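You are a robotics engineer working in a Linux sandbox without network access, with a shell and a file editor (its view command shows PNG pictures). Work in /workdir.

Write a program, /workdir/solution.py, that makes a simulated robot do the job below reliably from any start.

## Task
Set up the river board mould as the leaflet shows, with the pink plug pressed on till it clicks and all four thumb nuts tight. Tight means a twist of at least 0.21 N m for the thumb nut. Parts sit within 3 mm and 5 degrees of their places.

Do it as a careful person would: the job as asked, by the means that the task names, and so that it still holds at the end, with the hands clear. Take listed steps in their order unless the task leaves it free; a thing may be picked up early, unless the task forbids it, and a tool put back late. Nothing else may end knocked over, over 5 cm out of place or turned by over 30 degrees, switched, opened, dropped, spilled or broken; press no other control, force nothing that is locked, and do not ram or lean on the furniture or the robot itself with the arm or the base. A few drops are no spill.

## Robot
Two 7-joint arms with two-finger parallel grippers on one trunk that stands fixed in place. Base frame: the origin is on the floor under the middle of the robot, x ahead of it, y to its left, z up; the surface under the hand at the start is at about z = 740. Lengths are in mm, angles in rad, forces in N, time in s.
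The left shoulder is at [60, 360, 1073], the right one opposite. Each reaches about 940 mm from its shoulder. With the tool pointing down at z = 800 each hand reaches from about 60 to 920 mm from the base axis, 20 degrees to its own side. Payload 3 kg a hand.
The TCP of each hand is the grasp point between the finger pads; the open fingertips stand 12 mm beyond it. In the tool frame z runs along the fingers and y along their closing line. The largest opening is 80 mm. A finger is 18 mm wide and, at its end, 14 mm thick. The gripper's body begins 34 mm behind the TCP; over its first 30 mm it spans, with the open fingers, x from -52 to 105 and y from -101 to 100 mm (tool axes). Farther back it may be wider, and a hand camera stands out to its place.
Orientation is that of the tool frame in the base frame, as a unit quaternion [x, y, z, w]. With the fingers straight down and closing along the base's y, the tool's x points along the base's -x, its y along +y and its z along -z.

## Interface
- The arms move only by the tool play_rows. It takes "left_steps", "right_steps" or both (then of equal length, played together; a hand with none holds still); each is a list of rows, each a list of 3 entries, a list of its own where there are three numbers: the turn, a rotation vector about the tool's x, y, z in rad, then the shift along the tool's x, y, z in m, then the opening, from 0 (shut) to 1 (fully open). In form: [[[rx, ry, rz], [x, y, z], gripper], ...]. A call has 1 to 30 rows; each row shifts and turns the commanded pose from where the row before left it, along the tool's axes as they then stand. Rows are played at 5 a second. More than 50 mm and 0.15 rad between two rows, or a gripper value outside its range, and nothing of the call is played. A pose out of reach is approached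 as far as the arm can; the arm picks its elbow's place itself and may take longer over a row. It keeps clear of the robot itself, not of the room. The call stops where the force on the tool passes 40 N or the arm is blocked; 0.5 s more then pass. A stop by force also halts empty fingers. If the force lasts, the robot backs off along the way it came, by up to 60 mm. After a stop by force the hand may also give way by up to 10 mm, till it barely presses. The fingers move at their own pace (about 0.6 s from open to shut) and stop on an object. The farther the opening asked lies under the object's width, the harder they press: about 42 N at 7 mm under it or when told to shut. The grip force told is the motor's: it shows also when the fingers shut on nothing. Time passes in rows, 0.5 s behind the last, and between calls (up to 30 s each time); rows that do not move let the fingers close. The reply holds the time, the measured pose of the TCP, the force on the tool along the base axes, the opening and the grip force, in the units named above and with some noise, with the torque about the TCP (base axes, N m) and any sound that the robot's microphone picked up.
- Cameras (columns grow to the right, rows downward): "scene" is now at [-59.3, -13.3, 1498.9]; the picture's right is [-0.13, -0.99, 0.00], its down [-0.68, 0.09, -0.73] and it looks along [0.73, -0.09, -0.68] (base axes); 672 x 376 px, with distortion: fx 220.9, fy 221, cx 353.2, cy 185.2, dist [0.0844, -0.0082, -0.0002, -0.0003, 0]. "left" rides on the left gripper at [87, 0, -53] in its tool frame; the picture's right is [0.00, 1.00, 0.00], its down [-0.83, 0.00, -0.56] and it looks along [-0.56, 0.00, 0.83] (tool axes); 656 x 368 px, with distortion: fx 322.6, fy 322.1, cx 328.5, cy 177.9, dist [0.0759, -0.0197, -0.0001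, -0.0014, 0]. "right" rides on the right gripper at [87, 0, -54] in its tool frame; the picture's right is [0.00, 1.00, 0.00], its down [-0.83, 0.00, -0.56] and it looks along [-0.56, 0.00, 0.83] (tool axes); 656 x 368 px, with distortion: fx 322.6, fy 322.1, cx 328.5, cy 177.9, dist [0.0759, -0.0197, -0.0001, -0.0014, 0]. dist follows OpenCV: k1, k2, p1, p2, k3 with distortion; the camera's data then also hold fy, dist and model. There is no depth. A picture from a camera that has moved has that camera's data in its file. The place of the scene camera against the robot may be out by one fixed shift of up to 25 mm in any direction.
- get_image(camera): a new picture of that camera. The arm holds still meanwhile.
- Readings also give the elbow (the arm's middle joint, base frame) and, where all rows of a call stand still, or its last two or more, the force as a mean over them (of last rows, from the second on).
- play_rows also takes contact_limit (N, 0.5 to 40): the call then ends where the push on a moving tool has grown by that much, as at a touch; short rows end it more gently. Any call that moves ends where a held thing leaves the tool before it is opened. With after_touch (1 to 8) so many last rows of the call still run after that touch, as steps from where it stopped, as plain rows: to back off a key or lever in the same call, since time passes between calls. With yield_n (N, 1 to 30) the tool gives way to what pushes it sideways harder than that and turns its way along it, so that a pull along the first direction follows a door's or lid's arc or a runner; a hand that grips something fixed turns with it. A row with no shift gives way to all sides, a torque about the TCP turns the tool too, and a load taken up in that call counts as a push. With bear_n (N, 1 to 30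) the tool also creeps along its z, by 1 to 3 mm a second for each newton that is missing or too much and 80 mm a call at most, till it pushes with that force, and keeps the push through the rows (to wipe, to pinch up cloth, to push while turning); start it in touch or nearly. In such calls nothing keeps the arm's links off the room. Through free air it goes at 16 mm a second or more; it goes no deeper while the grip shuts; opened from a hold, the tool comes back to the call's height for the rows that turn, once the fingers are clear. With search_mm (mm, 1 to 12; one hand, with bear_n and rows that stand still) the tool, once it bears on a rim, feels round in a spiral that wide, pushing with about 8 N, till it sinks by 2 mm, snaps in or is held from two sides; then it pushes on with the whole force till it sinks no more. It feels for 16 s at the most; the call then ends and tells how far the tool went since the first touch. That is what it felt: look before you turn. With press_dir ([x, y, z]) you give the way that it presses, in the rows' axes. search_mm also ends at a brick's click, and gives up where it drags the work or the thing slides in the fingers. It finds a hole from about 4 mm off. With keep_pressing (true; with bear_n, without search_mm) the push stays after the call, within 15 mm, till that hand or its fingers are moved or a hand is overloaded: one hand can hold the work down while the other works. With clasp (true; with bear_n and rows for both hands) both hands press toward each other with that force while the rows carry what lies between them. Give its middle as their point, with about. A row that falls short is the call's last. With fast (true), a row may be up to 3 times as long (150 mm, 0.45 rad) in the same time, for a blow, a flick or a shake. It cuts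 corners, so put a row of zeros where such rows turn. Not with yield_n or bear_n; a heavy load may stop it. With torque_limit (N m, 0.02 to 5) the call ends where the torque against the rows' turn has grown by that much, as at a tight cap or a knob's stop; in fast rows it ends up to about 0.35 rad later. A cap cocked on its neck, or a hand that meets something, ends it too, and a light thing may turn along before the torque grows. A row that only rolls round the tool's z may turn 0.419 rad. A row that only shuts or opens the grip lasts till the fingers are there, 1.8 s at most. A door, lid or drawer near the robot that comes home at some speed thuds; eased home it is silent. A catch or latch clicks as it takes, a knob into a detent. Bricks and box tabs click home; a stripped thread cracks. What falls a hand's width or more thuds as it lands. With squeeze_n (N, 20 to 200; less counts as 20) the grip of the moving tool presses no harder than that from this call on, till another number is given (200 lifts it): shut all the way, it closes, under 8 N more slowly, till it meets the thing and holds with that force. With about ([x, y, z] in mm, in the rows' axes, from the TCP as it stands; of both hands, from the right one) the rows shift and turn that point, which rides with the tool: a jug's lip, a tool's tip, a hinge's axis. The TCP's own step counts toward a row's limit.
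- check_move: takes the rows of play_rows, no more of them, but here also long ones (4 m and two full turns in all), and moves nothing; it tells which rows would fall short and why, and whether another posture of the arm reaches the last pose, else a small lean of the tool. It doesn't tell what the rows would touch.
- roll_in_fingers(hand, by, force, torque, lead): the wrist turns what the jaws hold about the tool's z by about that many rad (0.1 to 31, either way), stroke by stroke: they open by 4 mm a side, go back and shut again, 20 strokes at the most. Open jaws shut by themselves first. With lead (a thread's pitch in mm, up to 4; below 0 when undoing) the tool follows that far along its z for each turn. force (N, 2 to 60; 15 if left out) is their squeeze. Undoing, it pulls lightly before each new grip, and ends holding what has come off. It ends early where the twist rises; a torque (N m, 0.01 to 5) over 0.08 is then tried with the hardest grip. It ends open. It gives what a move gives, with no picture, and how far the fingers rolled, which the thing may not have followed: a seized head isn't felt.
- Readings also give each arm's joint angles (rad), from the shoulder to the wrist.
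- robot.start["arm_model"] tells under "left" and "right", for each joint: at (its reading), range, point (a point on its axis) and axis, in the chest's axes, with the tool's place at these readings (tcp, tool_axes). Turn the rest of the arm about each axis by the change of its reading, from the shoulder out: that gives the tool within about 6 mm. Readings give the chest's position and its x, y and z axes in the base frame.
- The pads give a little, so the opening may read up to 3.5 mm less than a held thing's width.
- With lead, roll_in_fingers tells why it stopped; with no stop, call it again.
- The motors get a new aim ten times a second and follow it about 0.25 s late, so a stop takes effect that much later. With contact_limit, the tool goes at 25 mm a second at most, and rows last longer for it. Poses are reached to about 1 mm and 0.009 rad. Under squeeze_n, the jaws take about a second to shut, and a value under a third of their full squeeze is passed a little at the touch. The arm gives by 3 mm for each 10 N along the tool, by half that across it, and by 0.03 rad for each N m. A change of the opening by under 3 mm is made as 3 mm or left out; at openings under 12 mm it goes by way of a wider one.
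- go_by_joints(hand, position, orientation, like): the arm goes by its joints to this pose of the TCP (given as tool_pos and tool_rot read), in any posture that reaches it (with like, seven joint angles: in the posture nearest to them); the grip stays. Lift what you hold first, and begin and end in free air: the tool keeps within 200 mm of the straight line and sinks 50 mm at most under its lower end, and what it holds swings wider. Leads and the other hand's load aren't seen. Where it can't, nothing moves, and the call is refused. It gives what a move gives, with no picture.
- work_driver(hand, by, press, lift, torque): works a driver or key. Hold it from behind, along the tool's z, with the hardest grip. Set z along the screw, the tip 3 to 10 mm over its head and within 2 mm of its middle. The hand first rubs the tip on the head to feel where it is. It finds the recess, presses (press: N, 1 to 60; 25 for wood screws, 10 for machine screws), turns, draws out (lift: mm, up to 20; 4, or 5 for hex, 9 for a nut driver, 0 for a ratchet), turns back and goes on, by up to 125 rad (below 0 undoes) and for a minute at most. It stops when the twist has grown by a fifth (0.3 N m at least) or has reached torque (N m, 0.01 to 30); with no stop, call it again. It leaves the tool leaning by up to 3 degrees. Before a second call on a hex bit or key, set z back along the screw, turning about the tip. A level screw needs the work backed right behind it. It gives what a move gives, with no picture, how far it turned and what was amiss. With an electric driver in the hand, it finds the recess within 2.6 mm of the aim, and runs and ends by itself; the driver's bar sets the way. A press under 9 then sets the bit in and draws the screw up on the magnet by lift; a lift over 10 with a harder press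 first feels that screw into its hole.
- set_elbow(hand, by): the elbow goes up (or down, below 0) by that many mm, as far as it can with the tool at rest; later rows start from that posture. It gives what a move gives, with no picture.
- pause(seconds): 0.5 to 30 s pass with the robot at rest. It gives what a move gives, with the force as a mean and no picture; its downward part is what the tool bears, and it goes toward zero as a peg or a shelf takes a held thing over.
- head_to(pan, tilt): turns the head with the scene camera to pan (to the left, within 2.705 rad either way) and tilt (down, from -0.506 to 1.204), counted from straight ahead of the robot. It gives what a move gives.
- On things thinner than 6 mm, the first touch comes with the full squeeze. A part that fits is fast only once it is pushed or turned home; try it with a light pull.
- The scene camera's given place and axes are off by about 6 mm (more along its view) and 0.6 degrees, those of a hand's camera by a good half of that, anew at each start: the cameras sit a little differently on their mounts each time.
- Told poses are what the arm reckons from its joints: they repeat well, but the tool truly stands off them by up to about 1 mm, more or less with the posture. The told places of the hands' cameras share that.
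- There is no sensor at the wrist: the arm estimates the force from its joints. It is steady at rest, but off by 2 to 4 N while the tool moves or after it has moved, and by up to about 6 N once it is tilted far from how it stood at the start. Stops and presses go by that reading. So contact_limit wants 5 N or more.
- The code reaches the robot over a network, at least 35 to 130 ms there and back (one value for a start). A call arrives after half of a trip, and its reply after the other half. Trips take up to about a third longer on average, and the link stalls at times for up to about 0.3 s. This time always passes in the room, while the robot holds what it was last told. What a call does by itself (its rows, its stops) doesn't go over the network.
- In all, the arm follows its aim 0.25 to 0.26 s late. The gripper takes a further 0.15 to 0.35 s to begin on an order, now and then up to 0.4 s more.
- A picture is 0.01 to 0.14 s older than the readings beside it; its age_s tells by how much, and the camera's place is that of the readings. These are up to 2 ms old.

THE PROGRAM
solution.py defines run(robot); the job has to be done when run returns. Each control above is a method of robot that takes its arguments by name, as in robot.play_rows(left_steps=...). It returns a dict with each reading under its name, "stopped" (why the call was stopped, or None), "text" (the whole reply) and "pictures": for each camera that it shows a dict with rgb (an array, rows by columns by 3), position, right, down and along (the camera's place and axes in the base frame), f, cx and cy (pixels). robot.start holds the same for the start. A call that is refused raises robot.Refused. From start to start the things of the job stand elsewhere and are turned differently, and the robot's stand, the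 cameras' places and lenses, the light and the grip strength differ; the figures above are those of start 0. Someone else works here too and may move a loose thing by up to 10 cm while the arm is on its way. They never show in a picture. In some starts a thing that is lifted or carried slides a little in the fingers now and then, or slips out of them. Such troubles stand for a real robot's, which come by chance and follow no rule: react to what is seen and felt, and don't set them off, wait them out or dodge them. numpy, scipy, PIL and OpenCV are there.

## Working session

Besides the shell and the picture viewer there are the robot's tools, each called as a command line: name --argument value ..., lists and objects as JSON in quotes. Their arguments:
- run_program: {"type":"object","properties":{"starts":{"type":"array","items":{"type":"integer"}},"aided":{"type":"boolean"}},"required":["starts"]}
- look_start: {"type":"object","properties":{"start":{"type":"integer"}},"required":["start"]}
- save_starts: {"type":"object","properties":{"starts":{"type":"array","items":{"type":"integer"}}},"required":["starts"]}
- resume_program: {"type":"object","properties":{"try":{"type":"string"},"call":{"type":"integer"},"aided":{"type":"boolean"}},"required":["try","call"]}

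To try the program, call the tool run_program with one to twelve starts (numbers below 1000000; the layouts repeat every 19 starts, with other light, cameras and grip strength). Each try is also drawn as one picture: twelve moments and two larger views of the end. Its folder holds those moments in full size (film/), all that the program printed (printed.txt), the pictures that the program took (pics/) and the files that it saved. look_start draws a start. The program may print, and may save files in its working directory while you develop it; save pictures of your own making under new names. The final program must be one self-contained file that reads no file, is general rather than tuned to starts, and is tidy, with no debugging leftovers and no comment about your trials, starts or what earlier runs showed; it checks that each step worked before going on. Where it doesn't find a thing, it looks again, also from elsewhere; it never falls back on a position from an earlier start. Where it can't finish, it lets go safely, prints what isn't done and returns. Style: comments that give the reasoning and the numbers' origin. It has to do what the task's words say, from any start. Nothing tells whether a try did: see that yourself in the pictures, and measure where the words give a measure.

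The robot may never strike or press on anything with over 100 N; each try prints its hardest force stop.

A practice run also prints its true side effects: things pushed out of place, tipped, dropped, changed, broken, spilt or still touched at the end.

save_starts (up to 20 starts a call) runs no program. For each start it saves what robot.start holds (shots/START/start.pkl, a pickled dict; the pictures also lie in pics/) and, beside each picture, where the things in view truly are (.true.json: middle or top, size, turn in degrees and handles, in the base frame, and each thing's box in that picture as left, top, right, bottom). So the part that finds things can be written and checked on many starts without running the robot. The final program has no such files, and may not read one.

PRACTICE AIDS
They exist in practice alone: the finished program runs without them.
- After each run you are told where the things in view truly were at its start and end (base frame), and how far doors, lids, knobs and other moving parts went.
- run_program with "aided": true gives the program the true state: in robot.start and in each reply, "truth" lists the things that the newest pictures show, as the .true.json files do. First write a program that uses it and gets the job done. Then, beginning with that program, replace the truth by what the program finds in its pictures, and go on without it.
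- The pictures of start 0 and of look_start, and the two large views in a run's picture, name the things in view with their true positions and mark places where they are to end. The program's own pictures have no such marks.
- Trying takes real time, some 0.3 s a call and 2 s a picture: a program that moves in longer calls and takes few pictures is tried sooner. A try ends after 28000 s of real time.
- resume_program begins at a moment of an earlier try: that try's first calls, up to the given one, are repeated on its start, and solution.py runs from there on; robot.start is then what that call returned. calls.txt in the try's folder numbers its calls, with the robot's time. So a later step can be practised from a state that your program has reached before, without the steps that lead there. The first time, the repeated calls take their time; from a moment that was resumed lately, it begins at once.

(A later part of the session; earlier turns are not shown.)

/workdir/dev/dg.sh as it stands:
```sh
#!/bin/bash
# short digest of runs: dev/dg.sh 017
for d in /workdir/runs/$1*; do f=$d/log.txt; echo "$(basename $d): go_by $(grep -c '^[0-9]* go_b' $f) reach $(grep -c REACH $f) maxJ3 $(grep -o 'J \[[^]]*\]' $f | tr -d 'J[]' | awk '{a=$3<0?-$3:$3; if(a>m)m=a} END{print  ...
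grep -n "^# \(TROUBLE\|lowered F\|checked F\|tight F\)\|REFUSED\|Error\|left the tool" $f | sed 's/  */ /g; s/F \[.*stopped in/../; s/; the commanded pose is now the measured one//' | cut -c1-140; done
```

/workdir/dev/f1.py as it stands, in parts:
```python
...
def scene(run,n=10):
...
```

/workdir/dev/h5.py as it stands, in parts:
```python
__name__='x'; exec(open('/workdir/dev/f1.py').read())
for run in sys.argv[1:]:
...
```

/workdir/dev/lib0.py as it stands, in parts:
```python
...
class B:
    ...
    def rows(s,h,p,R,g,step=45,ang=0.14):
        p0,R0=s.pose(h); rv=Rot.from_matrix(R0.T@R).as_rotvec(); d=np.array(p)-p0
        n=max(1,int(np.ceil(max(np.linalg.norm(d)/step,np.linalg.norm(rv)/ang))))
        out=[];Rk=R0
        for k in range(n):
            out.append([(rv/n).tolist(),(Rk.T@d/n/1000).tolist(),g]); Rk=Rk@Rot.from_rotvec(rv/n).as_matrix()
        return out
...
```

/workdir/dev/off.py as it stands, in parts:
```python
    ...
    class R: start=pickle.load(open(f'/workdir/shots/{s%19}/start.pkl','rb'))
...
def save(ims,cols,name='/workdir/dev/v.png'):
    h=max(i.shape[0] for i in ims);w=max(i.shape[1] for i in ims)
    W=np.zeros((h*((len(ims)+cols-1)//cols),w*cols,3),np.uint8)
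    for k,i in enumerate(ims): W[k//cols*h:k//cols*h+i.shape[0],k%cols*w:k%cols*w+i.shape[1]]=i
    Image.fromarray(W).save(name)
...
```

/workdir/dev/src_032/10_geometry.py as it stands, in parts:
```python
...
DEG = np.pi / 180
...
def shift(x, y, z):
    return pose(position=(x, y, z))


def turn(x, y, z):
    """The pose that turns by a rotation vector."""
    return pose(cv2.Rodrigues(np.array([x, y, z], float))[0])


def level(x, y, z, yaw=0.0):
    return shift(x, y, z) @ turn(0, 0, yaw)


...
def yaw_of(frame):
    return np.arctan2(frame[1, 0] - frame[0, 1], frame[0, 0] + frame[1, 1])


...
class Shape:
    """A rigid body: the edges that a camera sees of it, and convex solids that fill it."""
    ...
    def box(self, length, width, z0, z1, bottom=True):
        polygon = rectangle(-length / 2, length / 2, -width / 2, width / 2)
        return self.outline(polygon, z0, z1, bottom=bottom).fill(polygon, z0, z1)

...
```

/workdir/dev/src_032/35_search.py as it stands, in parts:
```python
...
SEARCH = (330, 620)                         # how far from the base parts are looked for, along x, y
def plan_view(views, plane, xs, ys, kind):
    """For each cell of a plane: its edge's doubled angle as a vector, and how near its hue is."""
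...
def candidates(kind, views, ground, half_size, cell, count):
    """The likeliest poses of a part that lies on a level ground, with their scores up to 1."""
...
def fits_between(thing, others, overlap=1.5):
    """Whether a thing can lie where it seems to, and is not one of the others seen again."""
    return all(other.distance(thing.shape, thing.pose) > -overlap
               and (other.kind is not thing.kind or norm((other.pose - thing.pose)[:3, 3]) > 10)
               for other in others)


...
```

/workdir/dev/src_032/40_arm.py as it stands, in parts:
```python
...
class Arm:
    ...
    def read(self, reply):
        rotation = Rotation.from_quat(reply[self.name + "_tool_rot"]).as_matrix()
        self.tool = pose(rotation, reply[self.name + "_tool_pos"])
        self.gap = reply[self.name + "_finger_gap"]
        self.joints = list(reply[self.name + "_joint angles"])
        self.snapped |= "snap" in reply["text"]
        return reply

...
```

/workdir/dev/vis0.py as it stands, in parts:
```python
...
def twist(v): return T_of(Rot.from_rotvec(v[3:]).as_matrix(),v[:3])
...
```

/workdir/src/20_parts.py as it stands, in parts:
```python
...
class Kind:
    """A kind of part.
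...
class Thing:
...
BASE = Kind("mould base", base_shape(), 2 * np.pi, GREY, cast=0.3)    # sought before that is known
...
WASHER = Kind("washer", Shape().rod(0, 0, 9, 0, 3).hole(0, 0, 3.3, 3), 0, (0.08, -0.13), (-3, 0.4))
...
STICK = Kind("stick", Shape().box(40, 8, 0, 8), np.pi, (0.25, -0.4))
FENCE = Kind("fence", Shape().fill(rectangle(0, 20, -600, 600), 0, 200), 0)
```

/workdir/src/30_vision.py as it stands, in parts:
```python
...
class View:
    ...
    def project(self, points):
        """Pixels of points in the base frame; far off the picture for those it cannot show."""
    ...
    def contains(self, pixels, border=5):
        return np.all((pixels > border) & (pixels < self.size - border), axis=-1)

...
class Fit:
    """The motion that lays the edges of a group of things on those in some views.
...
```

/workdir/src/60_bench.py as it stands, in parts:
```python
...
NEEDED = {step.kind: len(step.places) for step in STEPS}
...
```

run_program --starts '[55,56,57,58,59,60,61,62,63,64]'

```text
start 55: the program ran to its end; ended at 1631 s after 542 calls; force stops 0; side effects: none; picture: runs/035_start55/film.png
truly, at the start (base frame, mm): mould base middle [700.0, -145.0, 792.0], turned -89.0 degrees; long wall middle [743.0, 41.0, 770.0], turned -179.0 degrees; end wall middle [811.0, 171.0, 770.0], turned -89.0 degrees; walnut slab middle [717.0, 104.0, 762.0], turned 1.0 degrees; press block middle [661.0, 170.0, 760.0], turned -89.0 degrees; clamp bar middle [786.0, 226.0, 765.0], turned -89.0 degrees; long wall middle [747.0, -330.0, 770.0], turned 1.0 degrees; end wall middle [818.0, -459.0, 770.0], turned -89.0 degrees; maple slab middle [723.0, -394.0, 762.0], turned -179.0 degrees; press block middle [668.0, -460.0, 760.0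], turned -89.0 degrees; clamp bar middle [794.0, -514.0, 765.0], turned -89.0 degrees; thick washer middle [750.0, 284.0, 761.0], turned -89.0 degrees; thick washer middle [815.0, 284.0, 761.0], turned -89.0 degrees; thick washer middle [760.0, -572.0, 761.0], turned -89.0 degrees; thick washer middle [825.0, -572.0, 761.0], turned -89.0 degrees; thumb nut middle [658.0, 227.0, 760.0], turned 1.0 degrees
truly, at the end (base frame, mm): mould base middle [698.0, -146.0, 792.0], turned -90.0 degrees; long wall middle [630.0, -146.0, 790.0], turned -90.0 degrees; end wall middle [697.0, -30.0, 790.0], turned -90.0 degrees; walnut slab middle [663.0, -147.0, 782.0], turned -90.0 degrees; press block middle [697.0, -90.0, 800.0], turned -89.0 degrees; clamp bar middle [697.0, -90.0, 813.0], turned -90.0 degrees; long wall middle [765.0, -145.0, 790.0], turned 90.0 degrees; end wall middle [699.0, -261.0, 790.0], turned -90.0 degrees; maple slab middle [731.0, -145.0, 782.0], turned 90.0 degrees; press block middle [697.0, -200.0, 800.0], turned -90.0 degrees; clamp bar middle [697.0, -200.0, 813.0], turned -90.0 degrees; thick washer middle [631.0, -91.0, 819.0], turned -135.0 degrees; thick washer middle [631.0, -201.0, 819.0], turned -135.0 degrees; thick washer middle [764.0, -90.0, 819.0], turned -59.0 degrees; thick washer middle [764.0, -200.0, 819.0], turned -50.0 degrees; thumb nut middle [630.0, -91.0, 829.0], turned -65.0 degrees
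Trying again: the press block lies off its place.
The mould is set up.

start 56: the program ran to its end; ended at 1693 s after 574 calls; force stops 0; side effects: none; picture: runs/035_start56/film.png
truly, at the start (base frame, mm): mould base middle [698.0, -147.0, 792.0], turned -90.0 degrees; long wall middle [743.0, 39.0, 770.0], turned -180.0 degrees; end wall middle [813.0, 168.0, 770.0], turned -90.0 degrees; walnut slab middle [718.0, 101.0, 762.0], turned 0.0 degrees; press block middle [663.0, 168.0, 760.0], turned -90.0 degrees; clamp bar middle [788.0, 223.0, 765.0], turned -90.0 degrees; long wall middle [744.0, -333.0, 770.0], turned 0.0 degrees; end wall middle [814.0, -462.0, 770.0], turned -90.0 degrees; maple slab middle [719.0, -397.0, 762.0], turned -180.0 degrees; press block middle [664.0, -462.0, 760.0], turned -90.0 degrees; clamp bar middle [789.0, -517.0, 765.0], turned -90.0 degrees; thick washer middle [753.0, 281.0, 761.0], turned -90.0 degrees; thick washer middle [818.0, 281.0, 761.0], turned -90.0 degrees; thick washer middle [754.0, -575.0, 761.0], turned -90.0 degrees; thick washer middle [819.0, -575.0, 761.0], turned -90.0 degrees; thumb nut middle [660.0, 225.0, 760.0], turned 0.0 degrees
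truly, at the end (base frame, mm): mould base middle [697.0, -147.0, 792.0], turned -90.0 degrees; long wall middle [630.0, -147.0, 790.0], turned -90.0 degrees; end wall middle [698.0, -31.0, 790.0], turned -90.0 degrees; walnut slab middle [662.0, -148.0, 782.0], turned -90.0 degrees; press block middle [697.0, -93.0, 800.0], turned -90.0 degrees; clamp bar middle [698.0, -93.0, 813.0], turned -90.0 degrees; long wall middle [764.0, -147.0, 790.0], turned 90.0 degrees; end wall middle [697.0, -263.0, 790.0], turned -90.0 degrees; maple slab middle [731.0, -148.0, 782.0], turned 90.0 degrees; press block middle [697.0, -203.0, 800.0], turned -90.0 degrees; clamp bar middle [696.0, -202.0, 813.0], turned -90.0 degrees; thick washer middle [631.0, -92.0, 819.0], turned -135.0 degrees; thick washer middle [630.0, -202.0, 819.0], turned -135.0 degrees; thick washer middle [764.0, -93.0, 819.0], turned -52.0 degrees; thick washer middle [763.0, -202.0, 819.0], turned -50.0 degrees; thumb nut middle [630.0, -92.0, 829.0], turned -64.0 degrees
Trying again: the part slipped out of the right hand.
Trying again: the part slipped out of the left hand.
The mould is set up.

start 57: the program ran to its end; ended at 1612 s after 519 calls; force stops 0; side effects: none; picture: runs/035_start57/film.png
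truly, at the start (base frame, mm): mould base middle [707.0, -113.0, 792.0], turned -88.0 degrees; long wall middle [745.0, 75.0, 770.0], turned -178.0 degrees; end wall middle [810.0, 206.0, 770.0], turned -88.0 degrees; walnut slab middle [718.0, 136.0, 762.0], turned 2.0 degrees; press block middle [660.0, 201.0, 760.0], turned -88.0 degrees; clamp bar middle [783.0, 260.0, 765.0], turned -88.0 degrees; long wall middle [759.0, -297.0, 770.0], turned 2.0 degrees; end wall middle [834.0, -423.0, 770.0], turned -88.0 degrees; maple slab middle [736.0, -361.0, 762.0], turned -178.0 degrees; press block middle [684.0, -429.0, 760.0], turned -88.0 degrees; clamp bar middle [811.0, -479.0, 765.0], turned -88.0 degrees; thick washer middle [746.0, 317.0, 761.0], turned -88.0 degrees; thick washer middle [811.0, 319.0, 761.0], turned -88.0 degrees; thick washer middle [778.0, -538.0, 761.0], turned -88.0 degrees; thick washer middle [843.0, -536.0, 761.0], turned -88.0 degrees; thumb nut middle [655.0, 258.0, 760.0], turned 2.0 degrees
truly, at the end (base frame, mm): mould base middle [706.0, -113.0, 792.0], turned -88.0 degrees; long wall middle [638.0, -115.0, 790.0], turned -88.0 degrees; end wall middle [702.0, 3.0, 790.0], turned -88.0 degrees; walnut slab middle [671.0, -115.0, 782.0], turned -88.0 degrees; press block middle [703.0, -58.0, 800.0], turned -88.0 degrees; clamp bar middle [703.0, -58.0, 813.0], turned -88.0 degrees; long wall middle [773.0, -110.0, 790.0], turned 92.0 degrees; end wall middle [711.0, -228.0, 790.0], turned -88.0 degrees; maple slab middle [739.0, -111.0, 782.0], turned 92.0 degrees; press block middle [708.0, -167.0, 800.0], turned -87.0 degrees; clamp bar middle [707.0, -168.0, 813.0], turned -87.0 degrees; thick washer middle [636.0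, -60.0, 819.0], turned -131.0 degrees; thick washer middle [641.0, -171.0, 819.0], turned -133.0 degrees; thick washer middle [775.0, -165.0, 819.0], turned -51.0 degrees; thick washer middle [770.0, -55.0, 819.0], turned -54.0 degrees; thumb nut middle [641.0, -170.0, 829.0], turned -63.0 degrees
Trying again: the maple slab lies off its place.
The mould is set up.

start 58: the program ran to its end; ended at 1684 s after 556 calls; force stops 0; side effects: none; picture: runs/035_start58/film.png
truly, at the start (base frame, mm): mould base middle [710.0, -176.0, 792.0], turned -94.0 degrees; long wall middle [768.0, 6.0, 770.0], turned 176.0 degrees; end wall middle [847.0, 130.0, 770.0], turned -94.0 degrees; walnut slab middle [747.0, 70.0, 762.0], turned -4.0 degrees; press block middle [697.0, 140.0, 760.0], turned -94.0 degrees; clamp bar middle [825.0, 187.0, 765.0], turned -94.0 degrees; long wall middle [743.0, -365.0, 770.0], turned -4.0 degrees; end wall middle [804.0, -498.0, 770.0], turned -94.0 degrees; maple slab middle [713.0, -426.0, 762.0], turned 176.0 degrees; press block middle [654.0, -488.0, 760.0], turned -94.0 degrees; clamp bar middle [775.0, -552.0, 765.0], turned -94.0 degrees; thick washer middle [794.0, 247.0, 761.0], turned -94.0 degrees; thick washer middle [859.0, 243.0, 761.0], turned -94.0 degrees; thick washer middle [736.0, -607.0, 761.0], turned -94.0 degrees; thick washer middle [801.0, -611.0, 761.0], turned -94.0 degrees; thumb nut middle [698.0, 197.0, 760.0], turned -4.0 degrees
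truly, at the end (base frame, mm): mould base middle [709.0, -176.0, 792.0], turned -94.0 degrees; long wall middle [642.0, -171.0, 790.0], turned -94.0 degrees; end wall middle [716.0, -60.0, 790.0], turned -94.0 degrees; walnut slab middle [674.0, -174.0, 782.0], turned -94.0 degrees; press block middle [705.0, -231.0, 800.0], turned -94.0 degrees; clamp bar middle [712.0, -121.0, 813.0], turned -94.0 degrees; long wall middle [776.0, -180.0, 790.0], turned 86.0 degrees; end wall middle [702.0, -292.0, 790.0], turned -94.0 degrees; maple slab middle [743.0, -178.0, 782.0], turned 86.0 degrees; press block middle [712.0, -121.0, 800.0], turned -93.0 degrees; clamp bar middle [705.0, -231.0, 813.0], turned -94.0 degrees; thick washer middle [645.0, -117.0, 819.0], turned -124.0 degrees; thick washer middle [638.0, -226.0, 819.0], turned -139.0 degrees; thick washer middle [779.0, -125.0, 819.0], turned -62.0 degrees; thick washer middle [772.0, -235.0, 819.0], turned -61.0 degrees; thumb nut middle [646.0, -117.0, 829.0], turned -50.0 degrees
Trying again: the part slipped out of the right hand.
Trying again: the part slipped out of the right hand.
Trying again: the part slipped out of the left hand.
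The mould is set up.

start 59: the program ran to its end; ended at 1558 s after 503 calls; force stops 0; side effects: none; picture: runs/035_start59/film.png
truly, at the start (base frame, mm): mould base middle [703.0, -154.0, 792.0], turned -91.0 degrees; long wall middle [750.0, 31.0, 770.0], turned 179.0 degrees; end wall middle [821.0, 160.0, 770.0], turned -91.0 degrees; walnut slab middle [725.0, 94.0, 762.0], turned -1.0 degrees; press block middle [671.0, 161.0, 760.0], turned -91.0 degrees; clamp bar middle [797.0, 215.0, 765.0], turned -91.0 degrees; long wall middle [746.0, -340.0, 770.0], turned -1.0 degrees; end wall middle [815.0, -470.0, 770.0], turned -91.0 degrees; maple slab middle [721.0, -404.0, 762.0], turned 179.0 degrees; press block middle [665.0, -469.0, 760.0], turned -91.0 degrees; clamp bar middle [790.0, -525.0, 765.0], turned -91.0 degrees; thick washer middle [762.0, 273.0, 761.0], turned -91.0 degrees; thick washer middle [827.0, 273.0, 761.0], turned -91.0 degrees; thick washer middle [754.0, -583.0, 761.0], turned -91.0 degrees; thick washer middle [819.0, -583.0, 761.0], turned -91.0 degrees; thumb nut middle [669.0, 218.0, 760.0], turned -1.0 degrees
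truly, at the end (base frame, mm): mould base middle [702.0, -154.0, 792.0], turned -91.0 degrees; long wall middle [635.0, -152.0, 790.0], turned -91.0 degrees; end wall middle [703.0, -38.0, 790.0], turned -91.0 degrees; walnut slab middle [667.0, -154.0, 782.0], turned -91.0 degrees; press block middle [702.0, -98.0, 800.0], turned -91.0 degrees; clamp bar middle [703.0, -99.0, 813.0], turned -91.0 degrees; long wall middle [769.0, -155.0, 790.0], turned 89.0 degrees; end wall middle [700.0, -270.0, 790.0], turned -91.0 degrees; maple slab middle [736.0, -154.0, 782.0], turned 89.0 degrees; press block middle [700.0, -209.0, 800.0], turned -91.0 degrees; clamp bar middle [701.0, -209.0, 813.0], turned -91.0 degrees; thick washer middle [635.0, -98.0, 819.0], turned -136.0 degrees; thick washer middle [633.0, -207.0, 819.0], turned -136.0 degrees; thick washer middle [769.0, -100.0, 819.0], turned -55.0 degrees; thick washer middle [768.0, -210.0, 819.0], turned -51.0 degrees; thumb nut middle [636.0, -98.0, 829.0], turned -59.0 degrees
The mould is set up.

start 60: the program ran to its end; ended at 1621 s after 550 calls; force stops 0; side effects: none; picture: runs/035_start60/film.png
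truly, at the start (base frame, mm): mould base middle [708.0, -159.0, 792.0], turned -93.0 degrees; long wall middle [764.0, 25.0, 770.0], turned 177.0 degrees; end wall middle [841.0, 149.0, 770.0], turned -93.0 degrees; walnut slab middle [743.0, 89.0, 762.0], turned -3.0 degrees; press block middle [691.0, 158.0, 760.0], turned -93.0 degrees; clamp bar middle [819.0, 206.0, 765.0], turned -93.0 degrees; long wall middle [743.0, -347.0, 770.0], turned -3.0 degrees; end wall middle [805.0, -480.0, 770.0], turned -93.0 degrees; maple slab middle [714.0, -409.0, 762.0], turned 177.0 degrees; press block middle [655.0, -471.0, 760.0], turned -93.0 degrees; clamp bar middle [777.0, -533.0, 765.0], turned -93.0 degrees; thick washer middle [788.0, 266.0, 761.0], turned -93.0 degrees; thick washer middle [853.0, 262.0, 761.0], turned -93.0 degrees; thick washer middle [739.0, -589.0, 761.0], turned -93.0 degrees; thick washer middle [803.0, -593.0, 761.0], turned -93.0 degrees; thumb nut middle [692.0, 215.0, 760.0], turned -3.0 degrees
truly, at the end (base frame, mm): mould base middle [706.0, -159.0, 792.0], turned -94.0 degrees; long wall middle [639.0, -155.0, 790.0], turned -94.0 degrees; end wall middle [715.0, -43.0, 790.0], turned -93.0 degrees; walnut slab middle [672.0, -157.0, 782.0], turned -93.0 degrees; press block middle [710.0, -103.0, 800.0], turned -94.0 degrees; clamp bar middle [710.0, -104.0, 813.0], turned -94.0 degrees; long wall middle [773.0, -163.0, 790.0], turned 86.0 degrees; end wall middle [698.0, -274.0, 790.0], turned -94.0 degrees; maple slab middle [740.0, -161.0, 782.0], turned 86.0 degrees; press block middle [703.0, -214.0, 800.0], turned -94.0 degrees; clamp bar middle [704.0, -214.0, 813.0], turned -94.0 degrees; thick washer middle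 [644.0, -100.0, 819.0], turned -124.0 degrees; thick washer middle [636.0, -209.0, 819.0], turned -138.0 degrees; thick washer middle [777.0, -108.0, 819.0], turned -46.0 degrees; thick washer middle [770.0, -218.0, 819.0], turned -63.0 degrees; thumb nut middle [777.0, -108.0, 829.0], turned -138.0 degrees
Trying again: the thumb nut is not where it was.
The mould is set up.

start 61: the program ran to its end; ended at 1629 s after 530 calls; force stops 0; side effects: none; picture: runs/035_start61/film.png
truly, at the start (base frame, mm): mould base middle [730.0, -166.0, 792.0], turned -88.0 degrees; long wall middle [769.0, 21.0, 770.0], turned -178.0 degrees; end wall middle [834.0, 152.0, 770.0], turned -88.0 degrees; walnut slab middle [741.0, 83.0, 762.0], turned 2.0 degrees; press block middle [684.0, 147.0, 760.0], turned -88.0 degrees; clamp bar middle [807.0, 207.0, 765.0], turned -88.0 degrees; long wall middle [782.0, -351.0, 770.0], turned 2.0 degrees; end wall middle [857.0, -477.0, 770.0], turned -88.0 degrees; maple slab middle [759.0, -415.0, 762.0], turned -178.0 degrees; press block middle [707.0, -483.0, 760.0], turned -88.0 degrees; clamp bar middle [834.0, -533.0, 765.0], turned -88.0 degrees; thick washer middle [770.0, 263.0, 761.0], turned -88.0 degrees; thick washer middle [835.0, 266.0, 761.0], turned -88.0 degrees; thick washer middle [801.0, -592.0, 761.0], turned -88.0 degrees; thick washer middle [866.0, -590.0, 761.0], turned -88.0 degrees; thumb nut middle [679.0, 204.0, 760.0], turned 2.0 degrees
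truly, at the end (base frame, mm): mould base middle [728.0, -167.0, 792.0], turned -88.0 degrees; long wall middle [661.0, -169.0, 790.0], turned -88.0 degrees; end wall middle [724.0, -51.0, 790.0], turned -88.0 degrees; walnut slab middle [694.0, -170.0, 782.0], turned -88.0 degrees; press block middle [730.0, -223.0, 800.0], turned -87.0 degrees; clamp bar middle [725.0, -112.0, 813.0], turned -88.0 degrees; long wall middle [795.0, -164.0, 790.0], turned 92.0 degrees; end wall middle [733.0, -283.0, 790.0], turned -87.0 degrees; maple slab middle [762.0, -166.0, 782.0], turned 92.0 degrees; press block middle [726.0, -112.0, 800.0], turned -87.0 degrees; clamp bar middle [730.0, -222.0, 813.0], turned -88.0 degrees; thick washer middle [659.0, -114.0, 819.0], turned -118.0 degrees; thick washer middle [663.0, -224.0, 819.0], turned -112.0 degrees; thick washer middle [797.0, -220.0, 819.0], turned -36.0 degrees; thick washer middle [793.0, -110.0, 819.0], turned -52.0 degrees; thumb nut middle [659.0, -114.0, 829.0], turned -55.0 degrees
Trying again: the part slipped out of the right hand.
Trying again: the part slipped out of the right hand.
The mould is set up.

start 62: the program ran to its end; ended at 1688 s after 562 calls; force stops 0; side effects: none; picture: runs/035_start62/film.png
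truly, at the start (base frame, mm): mould base middle [714.0, -136.0, 792.0], turned -92.0 degrees; long wall middle [767.0, 48.0, 770.0], turned 178.0 degrees; end wall middle [842.0, 174.0, 770.0], turned -92.0 degrees; walnut slab middle [744.0, 112.0, 762.0], turned -2.0 degrees; press block middle [692.0, 180.0, 760.0], turned -92.0 degrees; clamp bar middle [819.0, 230.0, 765.0], turned -92.0 degrees; long wall middle [752.0, -324.0, 770.0], turned -2.0 degrees; end wall middle [816.0, -455.0, 770.0], turned -92.0 degrees; maple slab middle [724.0, -386.0, 762.0], turned 178.0 degrees; press block middle [666.0, -449.0, 760.0], turned -92.0 degrees; clamp bar middle [789.0, -509.0, 765.0], turned -92.0 degrees; thick washer middle [786.0, 290.0, 761.0], turned -92.0 degrees; thick washer middle [851.0, 287.0, 761.0], turned -92.0 degrees; thick washer middle [752.0, -566.0, 761.0], turned -92.0 degrees; thick washer middle [817.0, -568.0, 761.0], turned -92.0 degrees; thumb nut middle [691.0, 237.0, 760.0], turned -2.0 degrees
truly, at the end (base frame, mm): mould base middle [711.0, -136.0, 792.0], turned -92.0 degrees; long wall middle [643.0, -134.0, 790.0], turned -92.0 degrees; end wall middle [714.0, -21.0, 790.0], turned -92.0 degrees; walnut slab middle [676.0, -136.0, 782.0], turned -92.0 degrees; press block middle [712.0, -81.0, 800.0], turned -92.0 degrees; clamp bar middle [712.0, -82.0, 813.0], turned -92.0 degrees; long wall middle [778.0, -139.0, 790.0], turned 88.0 degrees; end wall middle [708.0, -252.0, 790.0], turned -92.0 degrees; maple slab middle [745.0, -138.0, 782.0], turned 88.0 degrees; press block middle [710.0, -192.0, 800.0], turned -92.0 degrees; clamp bar middle [709.0, -192.0, 813.0], turned -92.0 degrees; thick washer middle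 [646.0, -80.0, 819.0], turned -122.0 degrees; thick washer middle [642.0, -189.0, 819.0], turned -137.0 degrees; thick washer middle [776.0, -193.0, 819.0], turned -53.0 degrees; thick washer middle [780.0, -83.0, 819.0], turned -38.0 degrees; thumb nut middle [780.0, -84.0, 829.0], turned -154.0 degrees
Trying again: the part slipped out of the right hand.
Trying again: the press block lies off its place.
The mould is set up.

start 63: the program ran to its end; ended at 1430 s after 625 calls; force stops 0; side effects: none; picture: runs/035_start63/film.png
truly, at the start (base frame, mm): mould base middle [732.0, -133.0, 792.0], turned -92.0 degrees; long wall middle [782.0, 51.0, 770.0], turned 178.0 degrees; end wall middle [856.0, 178.0, 770.0], turned -92.0 degrees; walnut slab middle [759.0, 115.0, 762.0], turned -2.0 degrees; press block middle [706.0, 183.0, 760.0], turned -92.0 degrees; clamp bar middle [833.0, 234.0, 765.0], turned -92.0 degrees; long wall middle [771.0, -320.0, 770.0], turned -2.0 degrees; end wall middle [837.0, -451.0, 770.0], turned -92.0 degrees; maple slab middle [744.0, -383.0, 762.0], turned 178.0 degrees; press block middle [687.0, -447.0, 760.0], turned -92.0 degrees; clamp bar middle [811.0, -506.0, 765.0], turned -92.0 degrees; thick washer middle [800.0, 293.0, 761.0], turned -92.0 degrees; thick washer middle [865.0, 291.0, 761.0], turned -92.0 degrees; thick washer middle [774.0, -563.0, 761.0], turned -92.0 degrees; thick washer middle [839.0, -565.0, 761.0], turned -92.0 degrees; thumb nut middle [705.0, 240.0, 760.0], turned -2.0 degrees
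truly, at the end (base frame, mm): mould base middle [732.0, -133.0, 792.0], turned -92.0 degrees; long wall middle [664.0, -130.0, 790.0], turned -91.0 degrees; end wall middle [735.0, -17.0, 790.0], turned -92.0 degrees; walnut slab middle [697.0, -133.0, 782.0], turned -92.0 degrees; press block middle [732.0, -78.0, 800.0], turned -92.0 degrees; clamp bar middle [733.0, -78.0, 813.0], turned -91.0 degrees; long wall middle [799.0, -134.0, 790.0], turned 88.0 degrees; end wall middle [728.0, -249.0, 790.0], turned -92.0 degrees; maple slab middle [767.0, -135.0, 782.0], turned 88.0 degrees; press block middle [730.0, -189.0, 800.0], turned -92.0 degrees; clamp bar middle [729.0, -188.0, 813.0], turned -92.0 degrees; thick washer middle [666.0, -76.0, 819.0], turned -121.0 degrees; thick washer middle [663.0, -186.0, 819.0], turned -137.0 degrees; thick washer middle [762.0, -313.0, 760.0], turned -86.0 degrees; thick washer middle [797.0, -190.0, 819.0], turned -61.0 degrees; thumb nut middle [705.0, 240.0, 760.0], turned -2.0 degrees
Trying again: the part slipped out of the left hand.
Trying again: the part slipped out of the left hand.
Trying again: the left hand did not get where it should: None.
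Trying again: the part slipped out of the right hand.
Trying again: no washer is to be seen.
Trying again: no hand can take hold of the washer.
Trying again: no hand can take hold of the washer.
Trying again: no washer is to be seen.
Trying again: no washer is to be seen.
Trying again: no washer is to be seen.
Not done: no washer is to be seen; 1 x washer not put in; 4 x thumb nut not put in.

start 64: the program ran to its end; ended at 1527 s after 502 calls; force stops 0; side effects: none; picture: runs/035_start64/film.png
truly, at the start (base frame, mm): mould base middle [722.0, -154.0, 792.0], turned -90.0 degrees; long wall middle [766.0, 32.0, 770.0], turned -180.0 degrees; end wall middle [836.0, 162.0, 770.0], turned -90.0 degrees; walnut slab middle [741.0, 95.0, 762.0], turned 0.0 degrees; press block middle [686.0, 161.0, 760.0], turned -90.0 degrees; clamp bar middle [810.0, 216.0, 765.0], turned -90.0 degrees; long wall middle [768.0, -340.0, 770.0], turned 0.0 degrees; end wall middle [838.0, -468.0, 770.0], turned -90.0 degrees; maple slab middle [743.0, -403.0, 762.0], turned -180.0 degrees; press block middle [688.0, -469.0, 760.0], turned -90.0 degrees; clamp bar middle [813.0, -524.0, 765.0], turned -90.0 degrees; thick washer middle [775.0, 274.0, 761.0], turned -90.0 degrees; thick washer middle [840.0, 275.0, 761.0], turned -90.0 degrees; thick washer middle [778.0, -582.0, 761.0], turned -90.0 degrees; thick washer middle [843.0, -581.0, 761.0], turned -90.0 degrees; thumb nut middle [682.0, 218.0, 760.0], turned 0.0 degrees
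truly, at the end (base frame, mm): mould base middle [719.0, -154.0, 792.0], turned -90.0 degrees; long wall middle [652.0, -155.0, 790.0], turned -90.0 degrees; end wall middle [719.0, -38.0, 790.0], turned -89.0 degrees; walnut slab middle [686.0, -156.0, 782.0], turned -90.0 degrees; press block middle [720.0, -209.0, 800.0], turned -90.0 degrees; clamp bar middle [719.0, -100.0, 813.0], turned -90.0 degrees; long wall middle [786.0, -153.0, 790.0], turned 90.0 degrees; end wall middle [720.0, -270.0, 790.0], turned -89.0 degrees; maple slab middle [754.0, -154.0, 782.0], turned 90.0 degrees; press block middle [720.0, -99.0, 800.0], turned -90.0 degrees; clamp bar middle [719.0, -209.0, 813.0], turned -89.0 degrees; thick washer middle [653.0, -99.0, 819.0], turned -135.0 degrees; thick washer middle [653.0, -209.0, 819.0], turned -134.0 degrees; thick washer middle [786.0, -208.0, 819.0], turned -35.0 degrees; thick washer middle [787.0, -99.0, 819.0], turned -54.0 degrees; thumb nut middle [652.0, -99.0, 829.0], turned -63.0 degrees
The mould is set up.
```

```bash
cd /workdir; dev/dg.sh 035 | cut -c1-130; L=$(grep -n "did not get" runs/035_start63/log.txt | head -1 | cut -d: -f1); sed -n "$((L-14)),$((L+1))p" runs/035_start63/log.txt | grep -v "genexpr\|image" | sed 's/  */ /g' | cut -c1-150; grep -n "^#    " runs/035_start63/log.txt | tail -7 | sed 's/stic.*//' | cut -c1-200
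```

```text
035_start55: go_by 6 reach 0 maxJ3 0.8 tight 4 0 thuds
373:# checked False press block [ 0.64 -1.72 0.03 -0. -0. -0.25] sup 0.99
374:# TROUBLE fit_part the press block lies off its place
035_start56: go_by 7 reach 0 maxJ3 0.8 tight 4 1 thuds
389:232 play {right: 16} t 461.1 [ 688.1 -287.3 886.5] .. row 9 (right hand): the held thing left the tool heard: thud
390:# TROUBLE fit_part the part slipped out of the right hand
803:484 play {left: 11} t 1221.2 [660.1 224.7 803.5] .. row 5 (left hand): the held thing left the tool 
804:# TROUBLE take the part slipped out of the left hand
035_start57: go_by 8 reach 0 maxJ3 0.8 tight 4 0 thuds
143:# checked False maple slab [-0.14 -1.14 0.06 0.01 -0. 0.34] sup 1.00
144:# TROUBLE fit_part the maple slab lies off its place
035_start58: go_by 3 reach 0 maxJ3 0.7 tight 4 1 thuds
245:146 play {right: 14} t 303.7 [ 712.7 -324.5 888.4] .. row 9 (right hand): the held thing left the tool heard: thud
246:# TROUBLE fit_part the part slipped out of the right hand
404:241 play {right: 11} t 487.0 [664.7 143. 813.7] .. row 6 (right hand): the held thing left the tool 
405:# TROUBLE take the part slipped out of the right hand
509:304 play {left: 11} t 609.4 [822. 186.2 852.1] .. row 8 (left hand): the held thing left the tool 
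510:# TROUBLE take the part slipped out of the left hand
035_start59: go_by 7 reach 0 maxJ3 0.8 tight 4 0 thuds
035_start60: go_by 17 reach 0 maxJ3 0.8 tight 4 0 thuds
324:# lowered False rise 36.0 [ 2.52 -1.21 3.91 -0.3 -0.69 -0.26]
690:# TROUBLE take the thumb nut is not where it was
035_start61: go_by 2 reach 0 maxJ3 0.6 tight 4 0 thuds
194:117 play {right: 10} t 250.3 [744.9 18.9 839.4] .. row 6 (right hand): the held thing left the tool 
195:# TROUBLE take the part slipped out of the right hand
314:192 play {right: 10} t 407.0 [ 836.6 -479. 883.1] .. row 8 (right hand): the held thing left the tool 
315:# TROUBLE take the part slipped out of the right hand
035_start62: go_by 5 reach 0 maxJ3 0.8 tight 4 0 thuds
245:149 play {right: 10} t 318.0 [ 791.2 -455.2 823. ] .. row 5 (right hand): the held thing left the tool 
246:# TROUBLE take the part slipped out of the right hand
400:# checked False press block [ 0.03 2.1 0.03 -0. -0. -0.09] sup 0.99
401:# TROUBLE fit_part the press block lies off its place
035_start63: go_by 18 reach 5 maxJ3 0.8 tight 0 1 thuds
73:51 play {left: 11} t 135.2 [765. 115.5 866. ] .. row 8 (left hand): the held thing left the tool 
74:# TROUBLE take the part slipped out of the left hand
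318:195 play {left: 11} t 423.9 [848.2 178.2 817.4] .. row 4 (left hand): the held thing left the tool 
319:# TROUBLE take the part slipped out of the left hand
345:# TROUBLE take the left hand did not get where it should: None
594:362 play {right: 20} t 736.3 [ 757.2 -281.6 886.8] .. row 13 (right hand): the held thing left the tool heard: thud
595:# TROUBLE fit_part the part slipped out of the right hand
730:# TROUBLE choose no washer is to be seen
764:# TROUBLE make_room no hand can take hold of the washer
786:# TROUBLE make_room no hand can take hold of the washer
818:# TROUBLE choose no washer is to be seen
851:# TROUBLE choose no washer is to be seen
884:# TROUBLE choose no washer is to be seen
922:# TROUBLE choose no washer is to be seen
035_start64: go_by 6 reach 0 maxJ3 0.8 tight 4 0 thuds
207 play {left: 14} t 451.8 [750. 138.9 980.3] F [ 2.6 0.1 -2.3] J [0.3 0.8 0. ] gap 80.1 0.1 
209 play {left: 15} t 455.5 [813.1 205.5 980.2] F [ 1.2 0.1 -1.7] J [0.1 0.8 0.2] gap 80.1 0.0 
211 play {left: 13} t 458.9 [790.6 2.2 986.2] F [ 0. 0. -0.2] J [0.2 0.8 0.4] gap 80.1 0.1 
# stock 17s [ 731.56 -132.11 752.24 -0. -0. -1.74] {} [-0.36 0.99 -3.73 -0. -0. -0.18] [ 4.09 1.42 3.18 -0.18 0.15 -0.33]
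# clam[90,370,8,0] clam[90,-370,8,0] end [115,315,1,-1] pres[-35,314,0,0] pres[-35,-315,0,0] thum[-15,431,1,0] thum[-38,372,0,0] thum[-38,-372,1,0] th
# ==== end wall [115. 315.] -> [ 0. 116.] left [-1.36 0. 34.59] [ -1.74 0. -15. ] 728.66
213 play {left: 28} t 464.8 [814. 68. 949.] F [ 2.1 0.4 -0.5] J [0.4 1.2 0.2] REACH gap 21.6 0.1 
214 play {left: 19} t 465.6 [812.8 72.1 947. ] F [ 0.6 0.1 -1.7] J [0.4 1.2 0.2] REACH gap 21.6 0.1 
215 play {left: 18} t 466.5 [812.2 75.9 944.4] F [ 1.3 0.3 -1.5] J [0.4 1.2 0.1] REACH gap 21.6 0.2 
216 play {left: 18} t 467.3 [812.9 80.1 942.8] F [ 1.4 0.5 -0.1] J [0.4 1.2 0.1] REACH gap 21.6 0.1 
217 play {left: 17} t 468.3 [813.7 87. 939.6] F [ 0. 1.6 -0.2] J [0.3 1.2 0.1] REACH gap 21.6 0.1 
# TROUBLE take the left hand did not get where it should: None
218 play {left: 16} t 472.6 [ 440.7 451. 1034.7] F [ 1.2 1.5 -2.2] J [-0.3 -0.4 0.1] gap 21.6 0.1 
624:#    thum[-15,431,0,0] thum[-38,372,0,0] thum[-38,-372,1,0] thum[-15,-431,0,0] wash[121,-428,8,0] wash[120,428,9,0] wash[55,428,9,0] 
763:#    thum[-15,431,0,0] thum[-38,372,0,0] thum[-39,-372,0,0] thum[-16,-431,0,0] wash[304,169,34,0] 
785:#    thum[-14,431,0,0] thum[-37,372,0,0] thum[-38,-372,1,0] thum[-15,-431,0,0] wash[303,167,34,0] 
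817:#    thum[-15,431,1,0] thum[-38,371,1,0] thum[-38,-372,1,0] thum[-15,-431,1,0] 
850:#    thum[-15,431,0,0] thum[-38,372,0,0] thum[-38,-372,0,0] thum[-14,-431,0,0] 
883:#    thum[-15,431,0,0] thum[-38,372,1,0] thum[-38,-372,1,0] thum[-15,-431,1,0] 
921:#    thum[-15,431,0,0] thum[-38,372,1,0] thum[-37,-372,0,0] thum[-14,-431,0,0] 
```

```bash
cd /workdir; cat > dev/h7.py <<'E'
# crops round a base-frame point in the views after some id
__name__='x'; exec(open('/workdir/dev/f1.py').read())
run=sys.argv[1]; s,R,arms,V=scene(run); P=np.array(eval(sys.argv[2]),float); ims=[]
for i,r in enumerate(R['views']):
    if r['id']<int(sys.argv[3]) or len(ims)>=int(sys.argv[4]): continue
    v=V[i](); c=v.project(P)
    if v.contains(c,32):
        x,y=c.astype(int); im=cv2.resize(np.clip(v.image,0,255).astype(np.uint8)[y-32:y+32,x-32:x+32],None,fx=3.5,fy=3.5,interpolation=cv2.INTER_CUBIC)
        cv2.putText(im,str(r['id']),(2,14),0,.5,(255,255,0)); ims.append(im)
save(ims,5)
E
python3 dev/h7.py 35_63 762,-313,760 363 10
```

```text
(no output)
```

View /workdir/dev/v.png

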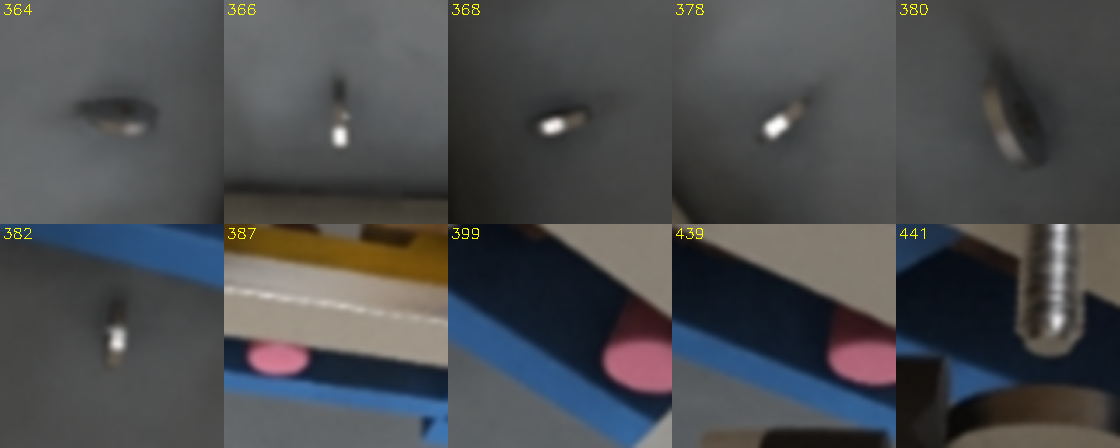

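```bash
cd /workdir; cat > dev/h8.py <<'E'
import glob,re,collections
picks=0; rows=[]
for f in sorted(glob.glob('/workdir/runs/0*/log.txt')):
    kind=None; n=0; last=None
    for l in open(f):
        m=re.match(r'# ==== (?:STAGE )?([a-z ]+?) [\[\d]',l)
        if m: kind=m[1]; picks+=1
        if 'left the tool' in l and l[0].isdigit():
            p=re.search(r' t \S+ \[(.*?)\]',l)[1].split(); rows.append((f.split('/')[3],kind,'thud' in l,[round(float(x)) for x in p],re.search(r'row (\d+)',l)[1]))
print(picks,len(rows))
for r in rows:
    if r[2] or r[3][2]>880: print(*r)
print(collections.Counter(r[1] for r in rows))
E
python3 dev/h8.py
```

```text
1164 36
008_start0 maple slab False [736, -360, 887] 7
012_start0 clamp bar True [719, 44, 887] 7
017_start22 walnut slab False [674, -174, 886] 10
018_start28 thumb nut True [700, 60, 879] 11
025_start10 end wall True [747, 48, 887] 7
025_start13 maple slab False [702, -200, 886] 13
025_start9 end wall True [749, 65, 887] 8
027_start36 washer True [710, 24, 886] 13
031_start40 washer True [723, 155, 884] 7
031_start40 thumb nut True [699, -310, 887] 11
031_start40 thumb nut True [691, 278, 886] 10
034_start50 press block True [663, 1, 886] 10
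035_start56 press block True [688, -287, 886] 9
035_start58 end wall True [713, -324, 888] 9
035_start61 end wall False [837, -479, 883] 8
035_start63 washer True [757, -282, 887] 13
Counter({'end wall': 8, 'maple slab': 6, 'clamp bar': 5, 'thumb nut': 4, 'press block': 4, 'long wall': 3, 'washer': 3, 'walnut slab': 2, None: 1})
```

```bash
cd /workdir; cat > dev/h9.py <<'E'
__name__='x'; exec(open('/workdir/dev/f1.py').read())
s,R,arms,V=scene('35_63'); B=level(731.6,-132.3,752.2,-1.74*DEG)
print([l for l in open('/workdir/runs/035_start63/log.txt') if 'gains' in l])
g=eval('['+','.join('['+','.join(x.split())+']' for x in __import__('re').findall(r'\[(.*?)\]',[l for l in open('/workdir/runs/035_start63/log.txt') if 'gains' in l][0]))+']')
arms['right'].gain,arms['left'].gain=np.array(g,np.float32)
ids=[r['id'] for r in R['views']]; last=list(range(len(ids)-12*4,len(ids),12))
P=np.array([762,-313,760.])
rim=Kind('r',Shape().box(14,3,0,15,bottom=False),np.pi,WASHER.hue)
for k in last:
    views=[V[i]() for i in range(k,k+12)]; print(ids[k],[v.arm.name[0] for v in views if v.contains(v.project(P))])
    for name,kind,hs in(('flat',WASHER,(0,5,10)),('rim',rim,(-6,-3,0))):
      for h in hs:
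        c=candidates(kind,views,B@shift(0,0,h),SEARCH,2,400)
        print('  ',name,h,[(i,round(float(sc),2),round(yaw_of(f)/DEG)) for i,(sc,f) in enumerate(c) if norm(f[:2,3]-P[:2])<8],'top %.2f 12th %.2f'%(c[0][0],c[11][0]))
    out=[]
    for yaw in range(0,180,15):
        G=level(*P[:2],761.2,yaw*DEG); t=Thing(WASHER,G@turn(0,np.pi/2,0)@shift(0,0,-1.5))
        fit=Fit([t],views,[],[2,2,.5,1e-3,1e-3,8*DEG],G); out.append('%d:%.2f'%(yaw+fit.twist[5]/DEG,fit.support))
    print('  ',*out)
E
python3 dev/h9.py
```

```text
['# gains [1.02 1.03 1.04] [1.15 1.16 1.16]\n']
502 ['r', 'r', 'r', 'r', 'r', 'r', 'l']
   flat 0 [(233, 0.43, -2)] top 0.63 12th 0.58
   flat 5 [(263, 0.41, -2)] top 0.64 12th 0.58
   flat 10 [(281, 0.4, -2)] top 0.65 12th 0.59
   rim -6 [(316, 0.5, 96)] top 0.84 12th 0.77
   rim -3 [(263, 0.52, 96)] top 0.84 12th 0.77
   rim 0 [(237, 0.54, 96)] top 0.81 12th 0.77
   4:0.77 5:0.77 8:0.71 18:0.61 50:0.42 68:0.27 84:0.32 105:0.29 122:0.36 149:0.44 180:0.70 182:0.77
531 ['r', 'r', 'r', 'r', 'r', 'r', 'l']
   flat 0 [] top 0.62 12th 0.56
   flat 5 [] top 0.62 12th 0.57
   flat 10 [(395, 0.39, -2)] top 0.62 12th 0.57
   rim -6 [(392, 0.51, 96)] top 0.81 12th 0.75
   rim -3 [(312, 0.54, 96)] top 0.82 12th 0.80
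   rim 0 [(311, 0.55, 96)] top 0.84 12th 0.77
   4:0.87 5:0.88 7:0.88 29:0.64 48:0.39 80:0.34 93:0.36 104:0.29 118:0.33 152:0.53 177:0.73 184:0.82
562 ['r', 'r', 'r', 'l', 'r', 'r', 'r', 'l']
   flat 0 [(224, 0.43, -2)] top 0.63 12th 0.58
   flat 5 [(271, 0.4, -2)] top 0.63 12th 0.58
   flat 10 [(277, 0.4, -2)] top 0.64 12th 0.58
   rim -6 [(329, 0.49, 96)] top 0.80 12th 0.77
   rim -3 [(294, 0.5, 96)] top 0.82 12th 0.77
   rim 0 [(267, 0.52, 96)] top 0.82 12th 0.76
   4:0.79 7:0.81 8:0.80 38:0.42 47:0.41 73:0.23 88:0.32 113:0.26 127:0.28 139:0.39 171:0.60 183:0.80
592 ['r', 'r', 'r', 'r', 'r', 'r', 'l']
   flat 0 [] top 0.61 12th 0.57
   flat 5 [] top 0.62 12th 0.56
   flat 10 [(364, 0.42, -2)] top 0.62 12th 0.57
   rim -6 [(351, 0.53, 96)] top 0.84 12th 0.75
   rim -3 [(316, 0.54, 96)] top 0.83 12th 0.77
   rim 0 [(326, 0.53, 96)] top 0.84 12th 0.77
   3:0.81 4:0.80 5:0.81 40:0.35 53:0.29 62:0.35 88:0.32 102:0.30 122:0.36 148:0.45 168:0.48 182:0.76
```

```bash
cd /workdir; cat > dev/h10.py <<'E'
exec(open('/workdir/dev/h9.py').read().split('for k in last')[0])
K={k.name:k for k in [BASE,STICK,FENCE,*NEEDED]}
f=[f for f in R['fits'] if f['by']=='lies_at'][-1]
known=[Thing(K[n],p) for n,p in f['others']+f['group'] if n not in('washer','fence')]
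for k in last:
    views=[V[i]() for i in range(k,k+12)]
    for name,kind,h in(('flat',WASHER,5),('flat',WASHER,10),('rim',rim,0)):
        c=[(sc,f) for sc,f in candidates(kind,views,B@shift(45,0,h),(110,450),2,400) if fits_between(Thing(WASHER,f),known,-2)]
        print('  ',name,h,[(i,round(float(sc),2)) for i,(sc,f) in enumerate(c) if norm(f[:2,3]-P[:2])<8],[(round(float(sc),2),*np.rint((inverse(B)@f)[:2,3]).astype(int).tolist()) for sc,f in c[:5]])
xs,ys=np.arange(-200,300,2),np.arange(-620,620,2)
p=plan_view(views,B@shift(0,0,12),xs,ys,WASHER); e=norm(p[...,:2],axis=2)
save([np.repeat((np.clip(a.T,0,1)*255).astype(np.uint8)[...,None],3,2).repeat(2,0).repeat(2,1) for a in (e,)],1)
E
python3 dev/h10.py
```

```text
['# gains [1.02 1.03 1.04] [1.15 1.16 1.16]\n']
   flat 5 [(0, 0.42)] [(0.42, 35, -178), (0.39, 59, -444), (0.39, 9, -444), (0.39, 113, -444), (0.39, -37, -444)]
   flat 10 [(0, 0.39)] [(0.39, 37, -178), (0.36, 59, -448), (0.35, -43, -438), (0.35, -19, -398), (0.35, -63, -438)]
   rim 0 [(0, 0.54)] [(0.54, 35, -182), (0.47, -9, -160), (0.41, -65, -444), (0.39, 23, -450), (0.37, 21, -442)]
   flat 5 [(2, 0.4)] [(0.4, 77, -170), (0.4, 59, -444), (0.4, 35, -176), (0.39, -37, -444), (0.38, 45, -444)]
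   flat 10 [(1, 0.39)] [(0.41, 75, -170), (0.39, 33, -178), (0.38, -41, -440), (0.37, -55, -160), (0.37, 61, 448)]
   rim 0 [(0, 0.51)] [(0.51, 37, -184), (0.5, 115, -374), (0.49, 67, -174), (0.47, 85, -160), (0.47, 77, -178)]
   flat 5 [(0, 0.41)] [(0.41, 35, -178), (0.38, 57, -444), (0.38, 9, -444), (0.38, 117, -444), (0.36, -61, -442)]
   flat 10 [(0, 0.39)] [(0.39, 33, -176), (0.36, 23, -436), (0.36, -59, -392), (0.35, -57, -438), (0.35, -47, -408)]
   rim 0 [(0, 0.54)] [(0.54, 35, -182), (0.48, -11, -158), (0.41, -63, -442), (0.38, 23, -442), (0.35, -65, -402)]
   flat 5 [(1, 0.41)] [(0.41, 77, -172), (0.41, 35, -176), (0.4, -39, -444), (0.39, 57, -444), (0.38, -65, -442)]
   flat 10 [(1, 0.41)] [(0.41, 75, -172), (0.41, 35, -176), (0.39, -43, -438), (0.37, -57, -160), (0.37, 49, 448)]
   rim 0 [(1, 0.49)] [(0.51, 115, -372), (0.49, 35, -184), (0.47, 85, -164), (0.47, 65, -174), (0.47, 75, -178)]
```

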